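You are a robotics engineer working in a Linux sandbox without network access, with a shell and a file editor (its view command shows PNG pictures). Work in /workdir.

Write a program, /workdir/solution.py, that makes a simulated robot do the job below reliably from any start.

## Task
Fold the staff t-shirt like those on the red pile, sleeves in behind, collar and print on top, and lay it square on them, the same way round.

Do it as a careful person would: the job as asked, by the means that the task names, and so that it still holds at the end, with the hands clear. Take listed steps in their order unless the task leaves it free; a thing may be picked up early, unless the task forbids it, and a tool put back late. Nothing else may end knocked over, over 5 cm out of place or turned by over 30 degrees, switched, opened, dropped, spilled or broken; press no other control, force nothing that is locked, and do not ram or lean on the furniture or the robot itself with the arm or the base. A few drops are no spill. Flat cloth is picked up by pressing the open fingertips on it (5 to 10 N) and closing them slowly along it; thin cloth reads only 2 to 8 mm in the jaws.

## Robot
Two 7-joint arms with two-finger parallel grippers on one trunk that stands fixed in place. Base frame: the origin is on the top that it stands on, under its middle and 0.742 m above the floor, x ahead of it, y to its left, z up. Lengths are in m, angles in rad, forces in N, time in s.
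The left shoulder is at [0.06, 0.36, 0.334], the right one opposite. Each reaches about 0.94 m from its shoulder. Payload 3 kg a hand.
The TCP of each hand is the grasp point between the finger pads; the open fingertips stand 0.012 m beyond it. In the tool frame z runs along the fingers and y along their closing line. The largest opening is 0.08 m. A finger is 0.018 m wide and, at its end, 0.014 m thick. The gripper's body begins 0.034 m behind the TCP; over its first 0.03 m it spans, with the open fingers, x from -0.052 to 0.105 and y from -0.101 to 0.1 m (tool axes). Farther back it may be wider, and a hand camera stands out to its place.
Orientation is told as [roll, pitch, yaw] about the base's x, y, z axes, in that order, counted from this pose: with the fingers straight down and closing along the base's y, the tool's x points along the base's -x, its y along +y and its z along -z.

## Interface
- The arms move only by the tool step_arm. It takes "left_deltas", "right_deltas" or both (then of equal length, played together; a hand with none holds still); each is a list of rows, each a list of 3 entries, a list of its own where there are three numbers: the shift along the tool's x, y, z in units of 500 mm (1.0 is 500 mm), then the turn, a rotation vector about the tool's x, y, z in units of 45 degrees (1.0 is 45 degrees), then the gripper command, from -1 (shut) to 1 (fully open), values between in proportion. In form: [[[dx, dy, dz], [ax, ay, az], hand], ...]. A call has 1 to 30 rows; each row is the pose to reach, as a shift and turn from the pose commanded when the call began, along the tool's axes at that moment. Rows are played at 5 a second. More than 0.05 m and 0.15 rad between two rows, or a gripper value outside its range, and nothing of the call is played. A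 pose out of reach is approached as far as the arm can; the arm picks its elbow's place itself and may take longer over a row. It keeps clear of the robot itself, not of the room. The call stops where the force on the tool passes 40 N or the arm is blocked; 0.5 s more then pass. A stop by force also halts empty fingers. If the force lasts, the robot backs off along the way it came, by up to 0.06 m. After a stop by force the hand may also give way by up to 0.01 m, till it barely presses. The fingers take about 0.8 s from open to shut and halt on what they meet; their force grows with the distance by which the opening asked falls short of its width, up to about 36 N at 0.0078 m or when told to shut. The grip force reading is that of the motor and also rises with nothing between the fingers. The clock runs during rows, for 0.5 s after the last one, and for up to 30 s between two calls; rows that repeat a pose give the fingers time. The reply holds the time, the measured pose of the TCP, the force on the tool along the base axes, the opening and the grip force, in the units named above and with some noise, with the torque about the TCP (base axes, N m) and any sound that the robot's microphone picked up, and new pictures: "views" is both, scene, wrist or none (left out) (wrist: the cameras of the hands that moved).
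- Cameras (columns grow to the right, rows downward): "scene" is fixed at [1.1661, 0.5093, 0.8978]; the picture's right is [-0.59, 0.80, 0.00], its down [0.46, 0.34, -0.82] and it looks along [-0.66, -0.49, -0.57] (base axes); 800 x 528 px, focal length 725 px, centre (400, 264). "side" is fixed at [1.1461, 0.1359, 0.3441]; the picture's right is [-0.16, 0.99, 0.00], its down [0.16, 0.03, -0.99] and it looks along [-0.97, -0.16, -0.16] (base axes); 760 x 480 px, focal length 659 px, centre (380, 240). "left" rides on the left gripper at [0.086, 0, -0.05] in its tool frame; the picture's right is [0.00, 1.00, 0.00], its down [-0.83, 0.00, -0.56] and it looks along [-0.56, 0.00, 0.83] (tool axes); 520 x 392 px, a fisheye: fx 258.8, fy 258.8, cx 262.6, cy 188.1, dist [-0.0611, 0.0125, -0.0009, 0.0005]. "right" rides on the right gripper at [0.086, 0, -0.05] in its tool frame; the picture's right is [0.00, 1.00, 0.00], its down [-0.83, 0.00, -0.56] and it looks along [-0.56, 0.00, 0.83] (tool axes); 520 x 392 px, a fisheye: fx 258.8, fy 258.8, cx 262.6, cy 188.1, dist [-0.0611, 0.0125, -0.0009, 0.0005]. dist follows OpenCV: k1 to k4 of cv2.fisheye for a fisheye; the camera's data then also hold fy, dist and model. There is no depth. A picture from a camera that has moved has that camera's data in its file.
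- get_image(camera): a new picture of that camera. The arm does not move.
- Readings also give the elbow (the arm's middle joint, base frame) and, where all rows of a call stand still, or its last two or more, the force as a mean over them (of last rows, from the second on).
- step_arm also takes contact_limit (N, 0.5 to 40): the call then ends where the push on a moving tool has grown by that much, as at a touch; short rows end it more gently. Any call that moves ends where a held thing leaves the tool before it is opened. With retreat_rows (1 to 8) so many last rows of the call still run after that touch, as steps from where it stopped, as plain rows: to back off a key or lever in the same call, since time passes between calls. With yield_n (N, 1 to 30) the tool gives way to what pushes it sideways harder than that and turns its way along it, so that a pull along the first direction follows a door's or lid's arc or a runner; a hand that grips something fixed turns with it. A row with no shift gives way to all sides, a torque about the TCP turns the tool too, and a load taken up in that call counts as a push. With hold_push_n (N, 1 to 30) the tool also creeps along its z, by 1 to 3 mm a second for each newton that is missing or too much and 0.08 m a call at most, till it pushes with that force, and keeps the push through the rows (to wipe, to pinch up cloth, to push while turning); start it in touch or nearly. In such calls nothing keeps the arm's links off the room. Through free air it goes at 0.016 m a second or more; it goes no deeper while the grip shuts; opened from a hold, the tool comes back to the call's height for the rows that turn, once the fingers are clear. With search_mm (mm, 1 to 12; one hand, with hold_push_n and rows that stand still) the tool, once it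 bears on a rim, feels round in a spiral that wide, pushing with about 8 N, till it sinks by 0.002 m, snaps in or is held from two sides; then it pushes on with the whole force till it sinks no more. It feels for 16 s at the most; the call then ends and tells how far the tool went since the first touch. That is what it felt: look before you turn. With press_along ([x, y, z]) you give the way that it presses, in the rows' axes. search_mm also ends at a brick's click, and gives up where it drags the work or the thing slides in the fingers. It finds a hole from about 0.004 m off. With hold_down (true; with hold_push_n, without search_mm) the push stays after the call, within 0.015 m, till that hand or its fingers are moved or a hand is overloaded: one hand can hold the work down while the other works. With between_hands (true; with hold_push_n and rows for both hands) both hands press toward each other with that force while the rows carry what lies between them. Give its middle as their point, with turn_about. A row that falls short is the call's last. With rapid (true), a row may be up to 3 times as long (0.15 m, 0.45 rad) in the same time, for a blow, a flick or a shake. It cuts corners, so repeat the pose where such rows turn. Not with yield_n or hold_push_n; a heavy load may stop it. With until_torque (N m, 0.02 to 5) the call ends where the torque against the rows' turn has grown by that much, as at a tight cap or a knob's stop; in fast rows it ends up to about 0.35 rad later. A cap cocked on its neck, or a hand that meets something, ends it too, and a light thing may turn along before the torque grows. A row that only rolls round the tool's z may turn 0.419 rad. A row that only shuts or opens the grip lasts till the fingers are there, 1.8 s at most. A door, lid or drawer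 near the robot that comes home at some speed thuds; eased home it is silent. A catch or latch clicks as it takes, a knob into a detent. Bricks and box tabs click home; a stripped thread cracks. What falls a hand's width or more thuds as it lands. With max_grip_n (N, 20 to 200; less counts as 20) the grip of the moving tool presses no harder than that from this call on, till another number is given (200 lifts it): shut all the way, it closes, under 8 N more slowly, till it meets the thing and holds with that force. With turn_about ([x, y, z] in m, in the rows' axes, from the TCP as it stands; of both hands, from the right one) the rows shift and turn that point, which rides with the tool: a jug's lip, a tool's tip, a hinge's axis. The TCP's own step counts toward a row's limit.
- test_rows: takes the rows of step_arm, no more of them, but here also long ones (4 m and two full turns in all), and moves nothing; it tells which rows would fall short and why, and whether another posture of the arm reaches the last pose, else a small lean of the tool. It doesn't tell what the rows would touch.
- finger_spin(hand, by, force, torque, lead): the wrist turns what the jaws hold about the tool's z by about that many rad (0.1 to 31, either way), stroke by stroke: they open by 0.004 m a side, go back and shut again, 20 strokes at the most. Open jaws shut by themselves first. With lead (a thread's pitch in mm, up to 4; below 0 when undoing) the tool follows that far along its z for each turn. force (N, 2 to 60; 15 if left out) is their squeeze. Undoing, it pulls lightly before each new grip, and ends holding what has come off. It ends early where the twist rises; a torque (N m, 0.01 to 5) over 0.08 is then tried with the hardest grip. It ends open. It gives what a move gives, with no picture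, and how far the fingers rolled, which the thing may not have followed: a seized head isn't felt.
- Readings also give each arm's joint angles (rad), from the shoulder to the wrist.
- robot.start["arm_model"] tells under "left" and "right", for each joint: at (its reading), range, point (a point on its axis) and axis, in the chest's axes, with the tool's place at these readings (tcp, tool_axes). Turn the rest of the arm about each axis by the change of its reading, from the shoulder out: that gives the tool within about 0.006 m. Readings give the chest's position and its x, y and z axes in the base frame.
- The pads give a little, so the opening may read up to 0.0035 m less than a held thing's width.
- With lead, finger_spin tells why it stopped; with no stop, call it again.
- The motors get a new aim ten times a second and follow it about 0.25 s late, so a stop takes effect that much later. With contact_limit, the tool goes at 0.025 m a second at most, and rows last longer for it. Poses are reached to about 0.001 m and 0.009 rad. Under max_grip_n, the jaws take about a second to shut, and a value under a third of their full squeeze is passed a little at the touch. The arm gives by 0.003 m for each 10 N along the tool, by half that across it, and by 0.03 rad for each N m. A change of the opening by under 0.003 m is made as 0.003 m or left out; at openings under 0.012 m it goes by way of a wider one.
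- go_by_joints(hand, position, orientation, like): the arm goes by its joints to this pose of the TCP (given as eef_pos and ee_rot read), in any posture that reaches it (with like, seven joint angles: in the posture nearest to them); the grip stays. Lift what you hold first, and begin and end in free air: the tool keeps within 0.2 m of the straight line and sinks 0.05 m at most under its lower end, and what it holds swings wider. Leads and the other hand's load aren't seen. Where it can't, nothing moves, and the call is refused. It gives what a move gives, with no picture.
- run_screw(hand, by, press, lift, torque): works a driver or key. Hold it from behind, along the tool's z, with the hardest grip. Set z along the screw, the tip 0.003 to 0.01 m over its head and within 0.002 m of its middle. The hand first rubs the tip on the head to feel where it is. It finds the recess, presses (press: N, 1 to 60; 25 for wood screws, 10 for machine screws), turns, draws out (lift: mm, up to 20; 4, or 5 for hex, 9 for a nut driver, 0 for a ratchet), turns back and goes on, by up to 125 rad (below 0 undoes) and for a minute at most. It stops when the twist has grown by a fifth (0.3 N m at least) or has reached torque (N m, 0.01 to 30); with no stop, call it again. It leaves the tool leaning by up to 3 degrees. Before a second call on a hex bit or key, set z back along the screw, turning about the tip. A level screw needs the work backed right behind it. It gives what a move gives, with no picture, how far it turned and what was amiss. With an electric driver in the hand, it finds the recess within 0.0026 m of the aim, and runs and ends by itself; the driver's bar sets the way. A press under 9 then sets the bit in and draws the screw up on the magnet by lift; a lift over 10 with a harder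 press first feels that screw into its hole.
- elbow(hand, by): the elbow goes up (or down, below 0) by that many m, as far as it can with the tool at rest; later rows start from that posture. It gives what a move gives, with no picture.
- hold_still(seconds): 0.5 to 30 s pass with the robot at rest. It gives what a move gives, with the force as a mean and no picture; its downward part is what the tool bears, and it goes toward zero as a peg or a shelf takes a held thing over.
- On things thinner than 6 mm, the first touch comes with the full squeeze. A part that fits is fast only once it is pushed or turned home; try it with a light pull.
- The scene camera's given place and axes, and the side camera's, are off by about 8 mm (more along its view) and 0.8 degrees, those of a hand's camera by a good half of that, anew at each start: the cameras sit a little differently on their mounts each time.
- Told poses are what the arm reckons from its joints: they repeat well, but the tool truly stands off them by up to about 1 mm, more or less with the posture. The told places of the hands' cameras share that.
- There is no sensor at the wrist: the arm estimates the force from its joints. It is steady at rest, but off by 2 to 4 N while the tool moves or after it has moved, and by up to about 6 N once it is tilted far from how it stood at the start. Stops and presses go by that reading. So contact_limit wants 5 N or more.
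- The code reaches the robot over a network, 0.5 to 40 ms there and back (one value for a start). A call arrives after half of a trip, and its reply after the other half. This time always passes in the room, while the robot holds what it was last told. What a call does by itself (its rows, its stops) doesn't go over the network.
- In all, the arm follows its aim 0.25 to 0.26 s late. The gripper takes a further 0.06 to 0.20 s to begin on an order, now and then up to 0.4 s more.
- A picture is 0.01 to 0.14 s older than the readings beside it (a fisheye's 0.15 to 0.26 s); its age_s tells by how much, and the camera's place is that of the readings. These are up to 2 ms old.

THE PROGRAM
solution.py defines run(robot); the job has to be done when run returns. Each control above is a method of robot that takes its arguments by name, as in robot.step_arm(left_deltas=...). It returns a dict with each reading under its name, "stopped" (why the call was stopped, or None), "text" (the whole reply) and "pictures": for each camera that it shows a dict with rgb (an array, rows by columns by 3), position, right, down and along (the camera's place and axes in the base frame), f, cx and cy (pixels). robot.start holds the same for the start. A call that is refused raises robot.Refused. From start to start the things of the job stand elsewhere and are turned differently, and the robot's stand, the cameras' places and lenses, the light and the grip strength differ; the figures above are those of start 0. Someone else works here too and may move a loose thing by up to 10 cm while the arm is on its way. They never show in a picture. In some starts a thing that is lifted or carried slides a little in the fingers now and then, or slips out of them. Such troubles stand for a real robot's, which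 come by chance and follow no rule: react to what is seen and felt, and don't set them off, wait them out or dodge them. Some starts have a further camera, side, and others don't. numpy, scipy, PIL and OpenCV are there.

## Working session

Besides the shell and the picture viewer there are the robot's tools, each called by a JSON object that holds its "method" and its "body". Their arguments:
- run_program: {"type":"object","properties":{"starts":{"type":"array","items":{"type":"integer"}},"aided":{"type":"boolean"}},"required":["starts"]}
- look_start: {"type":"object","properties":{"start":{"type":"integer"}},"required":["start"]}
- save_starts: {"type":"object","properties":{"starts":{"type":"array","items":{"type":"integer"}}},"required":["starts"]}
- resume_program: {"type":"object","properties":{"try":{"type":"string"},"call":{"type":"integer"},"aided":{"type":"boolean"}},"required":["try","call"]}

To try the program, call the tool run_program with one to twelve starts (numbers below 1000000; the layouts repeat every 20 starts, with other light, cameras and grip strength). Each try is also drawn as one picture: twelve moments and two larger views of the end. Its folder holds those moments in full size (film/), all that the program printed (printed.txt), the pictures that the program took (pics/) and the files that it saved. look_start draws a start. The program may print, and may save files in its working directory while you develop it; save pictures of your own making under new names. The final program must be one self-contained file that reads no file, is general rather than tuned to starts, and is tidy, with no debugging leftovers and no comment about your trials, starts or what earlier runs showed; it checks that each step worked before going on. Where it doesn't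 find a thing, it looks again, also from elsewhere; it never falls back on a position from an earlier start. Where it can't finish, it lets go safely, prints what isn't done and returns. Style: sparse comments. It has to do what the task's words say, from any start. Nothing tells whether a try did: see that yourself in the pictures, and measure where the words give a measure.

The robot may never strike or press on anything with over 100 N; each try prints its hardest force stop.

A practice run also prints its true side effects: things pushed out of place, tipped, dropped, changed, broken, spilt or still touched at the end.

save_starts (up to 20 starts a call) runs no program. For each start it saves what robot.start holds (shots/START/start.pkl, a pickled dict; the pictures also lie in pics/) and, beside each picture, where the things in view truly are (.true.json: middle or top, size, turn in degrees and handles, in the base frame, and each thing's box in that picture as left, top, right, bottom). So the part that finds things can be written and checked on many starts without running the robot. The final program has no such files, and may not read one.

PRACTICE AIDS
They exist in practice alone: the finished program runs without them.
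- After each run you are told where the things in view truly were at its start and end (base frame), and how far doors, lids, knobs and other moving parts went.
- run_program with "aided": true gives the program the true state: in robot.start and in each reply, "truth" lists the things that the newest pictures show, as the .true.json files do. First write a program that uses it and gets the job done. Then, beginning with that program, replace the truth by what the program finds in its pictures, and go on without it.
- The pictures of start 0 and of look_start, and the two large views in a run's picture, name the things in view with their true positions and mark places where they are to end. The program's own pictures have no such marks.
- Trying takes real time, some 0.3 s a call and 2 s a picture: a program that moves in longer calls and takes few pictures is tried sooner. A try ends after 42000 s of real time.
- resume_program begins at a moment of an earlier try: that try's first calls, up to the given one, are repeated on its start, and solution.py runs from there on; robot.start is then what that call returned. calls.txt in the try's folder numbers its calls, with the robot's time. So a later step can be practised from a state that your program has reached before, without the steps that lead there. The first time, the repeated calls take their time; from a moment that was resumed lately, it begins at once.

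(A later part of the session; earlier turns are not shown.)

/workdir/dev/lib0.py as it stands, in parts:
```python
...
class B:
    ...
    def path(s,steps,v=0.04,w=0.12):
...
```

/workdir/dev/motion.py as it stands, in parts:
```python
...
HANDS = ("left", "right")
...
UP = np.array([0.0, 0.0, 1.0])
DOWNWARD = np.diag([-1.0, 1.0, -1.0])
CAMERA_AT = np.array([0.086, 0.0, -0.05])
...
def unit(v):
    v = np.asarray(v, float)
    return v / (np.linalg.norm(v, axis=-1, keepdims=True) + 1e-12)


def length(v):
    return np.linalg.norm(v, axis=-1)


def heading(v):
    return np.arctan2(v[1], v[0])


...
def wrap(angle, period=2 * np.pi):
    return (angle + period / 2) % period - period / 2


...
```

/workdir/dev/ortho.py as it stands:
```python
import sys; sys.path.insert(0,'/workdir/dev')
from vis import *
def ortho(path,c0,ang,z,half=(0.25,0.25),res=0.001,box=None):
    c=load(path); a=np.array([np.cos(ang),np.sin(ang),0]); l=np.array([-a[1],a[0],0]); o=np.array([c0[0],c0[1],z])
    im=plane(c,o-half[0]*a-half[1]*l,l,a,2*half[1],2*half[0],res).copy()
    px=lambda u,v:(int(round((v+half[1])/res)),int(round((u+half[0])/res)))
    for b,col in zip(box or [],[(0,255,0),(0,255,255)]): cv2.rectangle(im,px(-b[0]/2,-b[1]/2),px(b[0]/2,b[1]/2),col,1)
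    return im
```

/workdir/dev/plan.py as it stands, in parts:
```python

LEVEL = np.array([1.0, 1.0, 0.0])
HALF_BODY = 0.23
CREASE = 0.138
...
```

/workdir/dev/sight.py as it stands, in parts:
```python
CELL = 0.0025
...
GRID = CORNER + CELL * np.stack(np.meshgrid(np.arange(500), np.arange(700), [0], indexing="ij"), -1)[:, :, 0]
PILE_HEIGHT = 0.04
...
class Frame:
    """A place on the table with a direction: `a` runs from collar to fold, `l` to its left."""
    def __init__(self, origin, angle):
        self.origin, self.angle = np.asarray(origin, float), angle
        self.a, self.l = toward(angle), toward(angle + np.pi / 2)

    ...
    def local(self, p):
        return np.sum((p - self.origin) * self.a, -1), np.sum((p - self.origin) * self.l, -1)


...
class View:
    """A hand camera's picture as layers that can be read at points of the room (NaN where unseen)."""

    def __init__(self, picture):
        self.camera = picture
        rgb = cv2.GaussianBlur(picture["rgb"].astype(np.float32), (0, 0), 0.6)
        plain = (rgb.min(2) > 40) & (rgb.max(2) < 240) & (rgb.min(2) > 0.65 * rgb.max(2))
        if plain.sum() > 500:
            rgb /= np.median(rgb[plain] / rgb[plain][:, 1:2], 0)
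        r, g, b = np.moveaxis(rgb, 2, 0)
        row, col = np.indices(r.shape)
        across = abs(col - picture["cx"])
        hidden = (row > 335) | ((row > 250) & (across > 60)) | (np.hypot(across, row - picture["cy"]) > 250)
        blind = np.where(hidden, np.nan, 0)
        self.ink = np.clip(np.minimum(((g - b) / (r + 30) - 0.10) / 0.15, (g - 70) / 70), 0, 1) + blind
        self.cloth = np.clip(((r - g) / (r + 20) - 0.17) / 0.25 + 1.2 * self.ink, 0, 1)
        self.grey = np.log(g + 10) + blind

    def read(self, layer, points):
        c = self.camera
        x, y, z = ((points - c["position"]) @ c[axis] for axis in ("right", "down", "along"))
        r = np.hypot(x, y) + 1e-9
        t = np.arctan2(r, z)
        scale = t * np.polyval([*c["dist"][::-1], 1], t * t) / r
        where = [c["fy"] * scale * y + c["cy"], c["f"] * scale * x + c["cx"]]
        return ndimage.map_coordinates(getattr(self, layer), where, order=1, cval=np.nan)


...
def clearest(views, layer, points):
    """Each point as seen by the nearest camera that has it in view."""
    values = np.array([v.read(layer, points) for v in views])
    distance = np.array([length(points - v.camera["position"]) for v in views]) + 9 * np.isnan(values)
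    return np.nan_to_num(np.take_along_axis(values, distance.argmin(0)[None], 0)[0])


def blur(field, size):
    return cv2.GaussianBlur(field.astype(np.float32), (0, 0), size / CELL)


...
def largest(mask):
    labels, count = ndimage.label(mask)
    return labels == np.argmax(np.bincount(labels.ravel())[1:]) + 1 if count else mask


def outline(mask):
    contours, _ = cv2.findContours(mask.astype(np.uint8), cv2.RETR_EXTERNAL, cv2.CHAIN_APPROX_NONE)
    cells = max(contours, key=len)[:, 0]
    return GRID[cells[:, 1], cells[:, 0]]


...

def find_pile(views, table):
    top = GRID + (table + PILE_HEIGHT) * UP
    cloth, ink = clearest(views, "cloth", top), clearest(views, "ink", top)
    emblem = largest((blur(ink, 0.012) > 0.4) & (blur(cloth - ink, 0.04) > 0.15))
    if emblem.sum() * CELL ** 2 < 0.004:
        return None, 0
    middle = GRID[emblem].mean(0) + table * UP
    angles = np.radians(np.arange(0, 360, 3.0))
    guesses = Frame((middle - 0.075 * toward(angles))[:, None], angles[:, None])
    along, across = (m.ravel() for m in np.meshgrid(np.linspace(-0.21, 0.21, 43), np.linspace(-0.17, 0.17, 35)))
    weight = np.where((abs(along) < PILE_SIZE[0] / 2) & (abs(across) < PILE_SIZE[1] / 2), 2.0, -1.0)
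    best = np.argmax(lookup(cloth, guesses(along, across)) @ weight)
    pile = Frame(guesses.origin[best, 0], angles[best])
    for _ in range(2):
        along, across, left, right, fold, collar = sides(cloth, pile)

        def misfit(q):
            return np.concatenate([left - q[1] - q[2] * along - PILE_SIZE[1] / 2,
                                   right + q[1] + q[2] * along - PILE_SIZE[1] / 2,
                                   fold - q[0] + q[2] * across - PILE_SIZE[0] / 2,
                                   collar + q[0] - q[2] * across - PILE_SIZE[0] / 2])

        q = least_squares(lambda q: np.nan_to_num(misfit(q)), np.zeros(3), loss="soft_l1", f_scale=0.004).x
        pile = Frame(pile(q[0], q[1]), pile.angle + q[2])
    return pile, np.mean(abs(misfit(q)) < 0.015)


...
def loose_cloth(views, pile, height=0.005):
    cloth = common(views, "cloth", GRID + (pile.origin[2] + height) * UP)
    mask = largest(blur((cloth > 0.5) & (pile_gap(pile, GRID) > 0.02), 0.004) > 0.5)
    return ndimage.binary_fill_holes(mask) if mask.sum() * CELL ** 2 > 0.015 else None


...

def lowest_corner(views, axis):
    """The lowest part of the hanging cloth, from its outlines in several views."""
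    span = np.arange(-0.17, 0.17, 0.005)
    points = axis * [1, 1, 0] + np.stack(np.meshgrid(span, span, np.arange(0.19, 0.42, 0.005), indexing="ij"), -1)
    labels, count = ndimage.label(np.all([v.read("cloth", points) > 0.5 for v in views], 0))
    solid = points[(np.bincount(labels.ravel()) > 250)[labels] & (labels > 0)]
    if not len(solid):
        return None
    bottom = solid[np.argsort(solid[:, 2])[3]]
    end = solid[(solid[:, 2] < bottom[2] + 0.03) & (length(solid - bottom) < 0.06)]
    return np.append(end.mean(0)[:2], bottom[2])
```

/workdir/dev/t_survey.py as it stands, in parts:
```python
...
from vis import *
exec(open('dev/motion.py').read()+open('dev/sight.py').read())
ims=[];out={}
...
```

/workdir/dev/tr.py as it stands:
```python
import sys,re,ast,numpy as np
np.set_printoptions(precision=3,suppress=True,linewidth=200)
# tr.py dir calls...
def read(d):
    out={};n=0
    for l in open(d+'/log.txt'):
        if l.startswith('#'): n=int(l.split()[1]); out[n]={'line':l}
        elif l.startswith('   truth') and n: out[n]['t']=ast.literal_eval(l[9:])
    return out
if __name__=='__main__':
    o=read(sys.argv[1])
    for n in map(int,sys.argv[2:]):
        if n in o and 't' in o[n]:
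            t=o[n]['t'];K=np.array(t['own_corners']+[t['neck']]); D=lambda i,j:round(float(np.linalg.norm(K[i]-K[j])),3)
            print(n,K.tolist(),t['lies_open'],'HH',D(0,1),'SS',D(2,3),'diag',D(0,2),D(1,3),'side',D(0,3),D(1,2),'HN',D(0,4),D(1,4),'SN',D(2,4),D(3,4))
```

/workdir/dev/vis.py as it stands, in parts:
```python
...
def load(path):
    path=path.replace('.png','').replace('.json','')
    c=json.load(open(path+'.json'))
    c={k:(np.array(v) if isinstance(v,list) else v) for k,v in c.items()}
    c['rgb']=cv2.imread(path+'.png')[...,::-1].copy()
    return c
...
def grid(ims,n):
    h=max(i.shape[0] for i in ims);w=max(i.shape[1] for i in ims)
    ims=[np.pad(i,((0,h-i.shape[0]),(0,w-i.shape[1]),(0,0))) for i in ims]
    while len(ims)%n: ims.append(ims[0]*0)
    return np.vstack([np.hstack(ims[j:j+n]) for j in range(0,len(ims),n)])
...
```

View /workdir/v/a.jpg

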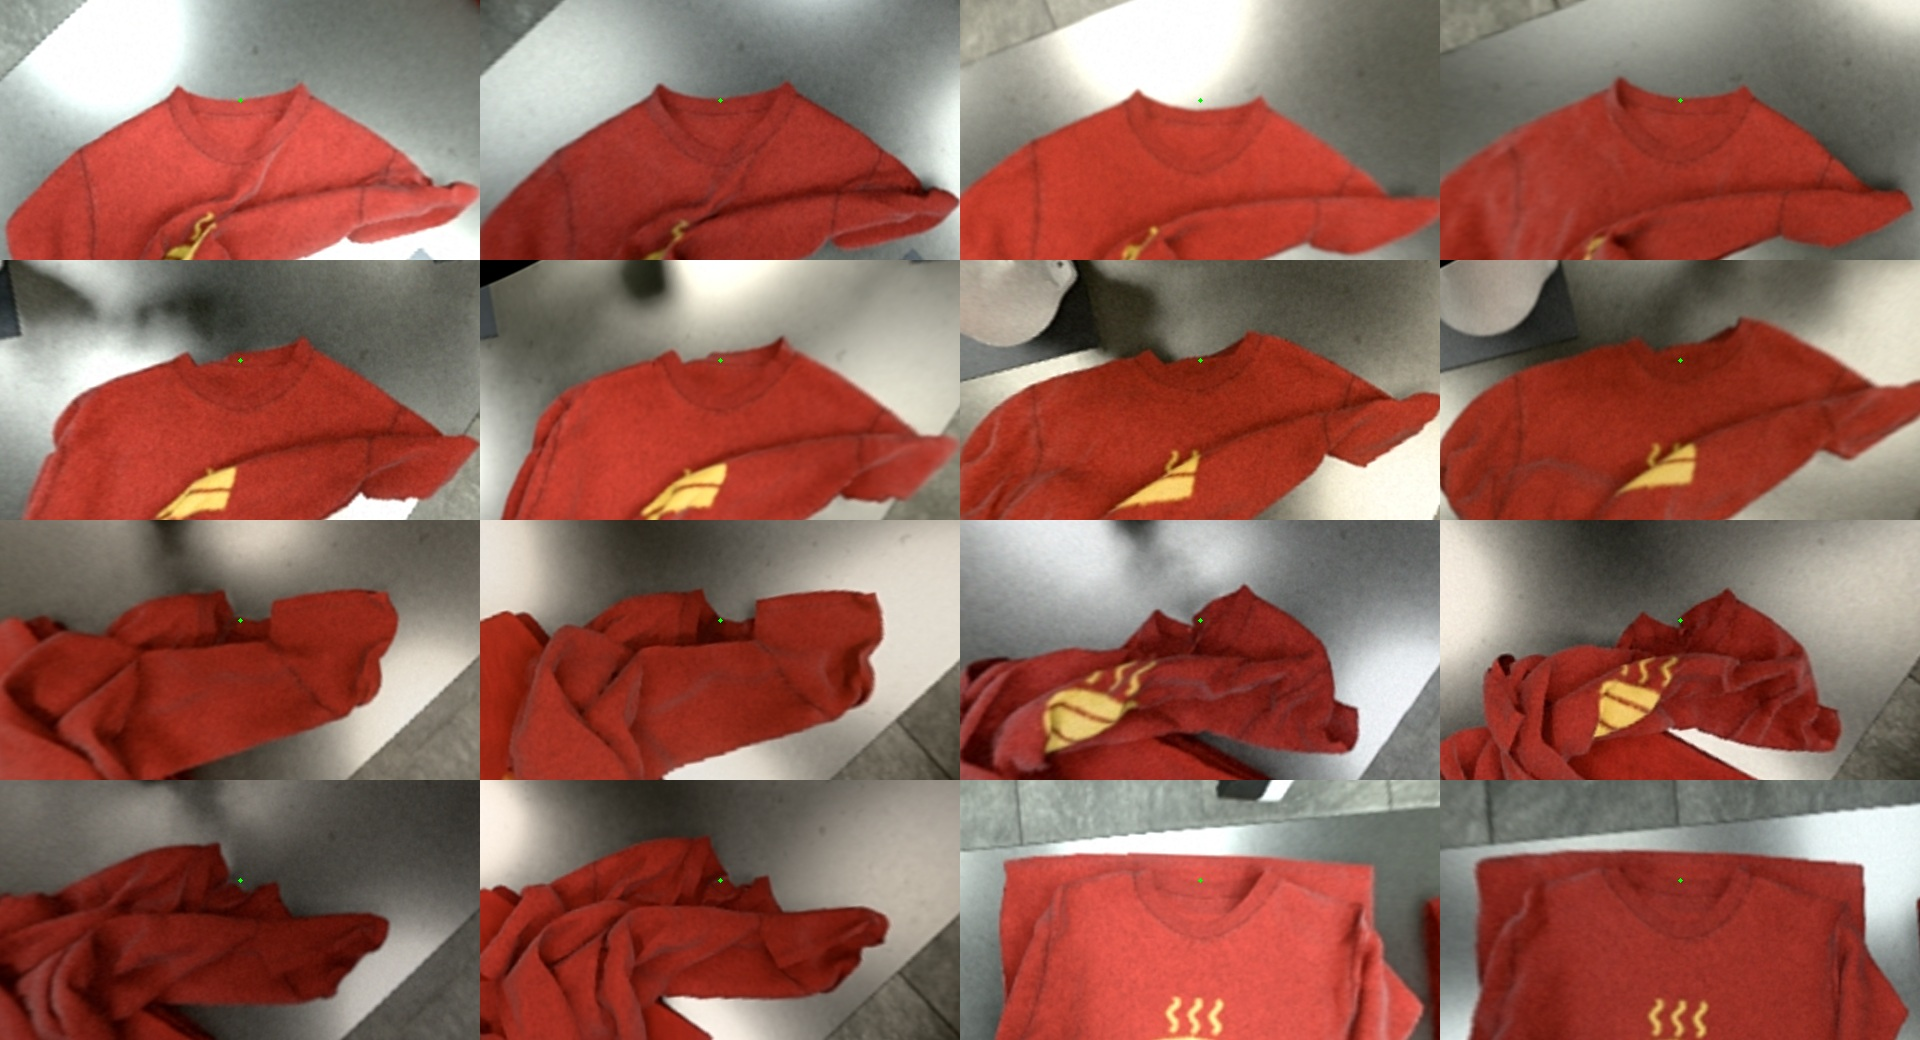

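```bash
cd /workdir && python3 - <<'E'
s=open('dev/sight.py').read()
s=s.replace('''    def __init__(self, picture):
        self.camera = picture
''','''    def __init__(self, picture, trim=(0, 0, 0)):
        self.camera = picture
        self.axes = np.stack([picture[axis] for axis in ("right", "down", "along")], 1)
        self.position = picture["position"] + self.axes @ trim
''')
s=s.replace('''        x, y, z = ((points - c["position"]) @ c[axis] for axis in ("right", "down", "along"))''','''        x, y, z = np.moveaxis((points - self.position) @ self.axes, -1, 0)''')
s=s.replace('v.camera["position"]','v.position')
s=s.replace('''def find_pile(views, table):
    top = GRID + (table + PILE_HEIGHT) * UP
    cloth, ink = clearest(views, "cloth", top), clearest(views, "ink", top)
    emblem = largest((blur(ink, 0.012) > 0.4) & (blur(cloth - ink, 0.04) > 0.15))
    if emblem.sum() * CELL ** 2 < 0.004:
        return None, 0
    middle = GRID[emblem].mean(0) + table * UP
''','''def plan_view(views, height):
    return [clearest(views, layer, GRID + height * UP) for layer in ("cloth", "ink")]


def find_print(cloth, ink):
    emblem = largest((blur(ink, 0.012) > 0.4) & (blur(cloth - ink, 0.04) > 0.15))
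    return GRID[emblem].mean(0) if emblem.sum() * CELL ** 2 > 0.004 else None


def find_pile(views, table):
    cloth, ink = plan_view(views, table + PILE_HEIGHT)
    middle = find_print(cloth, ink)
    if middle is None:
        return None, 0
    middle[2] = table
''')
s=s.replace('''def lowest_corner(''','''def smooth_rim(mask):
    rim = ndimage.gaussian_filter1d(outline(mask), 1.0, axis=0, mode="wrap")
    run = np.cumsum(length(rim - np.roll(rim, 1, 0)))
    return np.stack([np.interp(np.arange(0, run[-1], CELL), run, c, period=run[-1]) for c in rim.T], 1)


def find_collar(mask, expected, leeway):
    """The neck's frame and the shoulders' edges, left then right: two horns on the outline with a hollow between."""
    rim = smooth_rim(mask)
    if np.cross(rim, np.roll(rim, -1, 0))[:, 2].sum() < 0:
        rim = rim[::-1]
    before, after = unit(rim - np.roll(rim, 7, 0)), unit(np.roll(rim, -7, 0) - rim)
    bend = np.arctan2(np.cross(before, after)[:, 2], np.sum(before * after, 1))
    horns = np.flatnonzero((bend > 0.45) & (bend == ndimage.maximum_filter1d(bend, 15, mode="wrap")))
    best, found = 3.0, (None, None)
    for i in horns:
        for j in horns[(abs((horns - i) % len(rim) * CELL - 0.17) < 0.06)]:
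            neck = Frame((rim[i] + rim[j]) / 2, heading(rim[i] - rim[j]) - np.pi / 2)
            hollow = neck.local(np.roll(rim, -i, 0)[:(j - i) % len(rim)])[0]
            edges = [rim[(k + way * np.arange(70)) % len(rim)] for k, way in ((i, -1), (j, 1))]
            slopes = [np.arctan2(*neck.local(neck.origin + e[40] - e[0]) * np.array([1, s])) for e, s in zip(edges, (1, -1))]
            misfit = length([(length(rim[i] - rim[j]) - 0.155) / 0.025, np.log(max(hollow.mean(), 1e-4) / 0.013) / 0.55,
                             *((slope - 0.5) / 0.3 for slope in slopes), wrap(neck.angle - expected.angle) / 0.5,
                             length((neck.origin - expected.origin) * LEVEL) / leeway])
            if misfit < best:
                best, found = misfit, (Frame(neck(0.016, 0, expected.origin[2]), neck.angle), edges)
    log('collar', best)  #dev
    return found


def lowest_corner(''')
open('dev/sight.py','w').write(s)
s=open('dev/plan.py').read().replace('LEVEL = np.array([1.0, 1.0, 0.0])\n','');open('dev/plan.py','w').write(s)
s=open('dev/motion.py').read().replace('DOWNWARD =','LEVEL = np.array([1.0, 1.0, 0.0])\nDOWNWARD =',1);open('dev/motion.py','w').write(s)
E
cat > dev/t_collar.py <<'E'
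import sys; sys.path.insert(0,'dev')
from ortho import *
from tr import read
log=print
exec(''.join(open(f'dev/{n}.py').read() for n in('motion','sight','plan')))
o=pickle.load(open('dev/layouts.pkl','rb'));ims=[]
for s,n,a in((19,19,160),(9,19,175),(7,19,10),(17,19,10),(5,19,0),(12,19,0),(14,19,0),(19,30,172)):
    d=f'runs/010_start{s}/'; N=np.array(read(d)[n]['t']['neck']); pile=Frame(*o[s][:2])
    for h in HANDS:
        v=[View(load(d+f'c{n:03d}_{h}'))]; m=loose_cloth(v,pile); F=Frame(N,np.radians(a))
        neck,edges=find_collar(m,Frame(N+[.03,.03,0],F.angle),0.08)
        im=ortho(d+f'c{n:03d}_{h}',N,F.angle,N[2],half=(.2,.3),res=.00125)[60:]; px=lambda p:(int(240+F.local(p)[1]*800),int(100+F.local(p)[0]*800))
        if neck:
            cv2.line(im,px(neck()),px(neck(.1)),(0,255,0))
            for e in edges: cv2.polylines(im,[np.array([px(p) for p in e])],False,(0,255,255)); cv2.circle(im,px(e[50]),3,(0,0,255),-1)
        ims.append(im)
cv2.imwrite('v/a.jpg',grid(ims,4)[...,::-1],[1,94])
E
python3 dev/t_collar.py | tr '\n' ' '
```

```text
collar 1.175028742457813 collar 1.1615345922339462 collar 0.968829441061882 collar 1.0510946433701267 collar 1.7713593727183738 collar 1.7077890932430075 collar 1.8119123064080025 collar 1.8434569406872285 collar 3.0 collar 3.0 collar 2.3338486526666844 collar 2.6707307618228264 collar 3.0 collar 3.0 collar 3.0 collar 3.0 
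```

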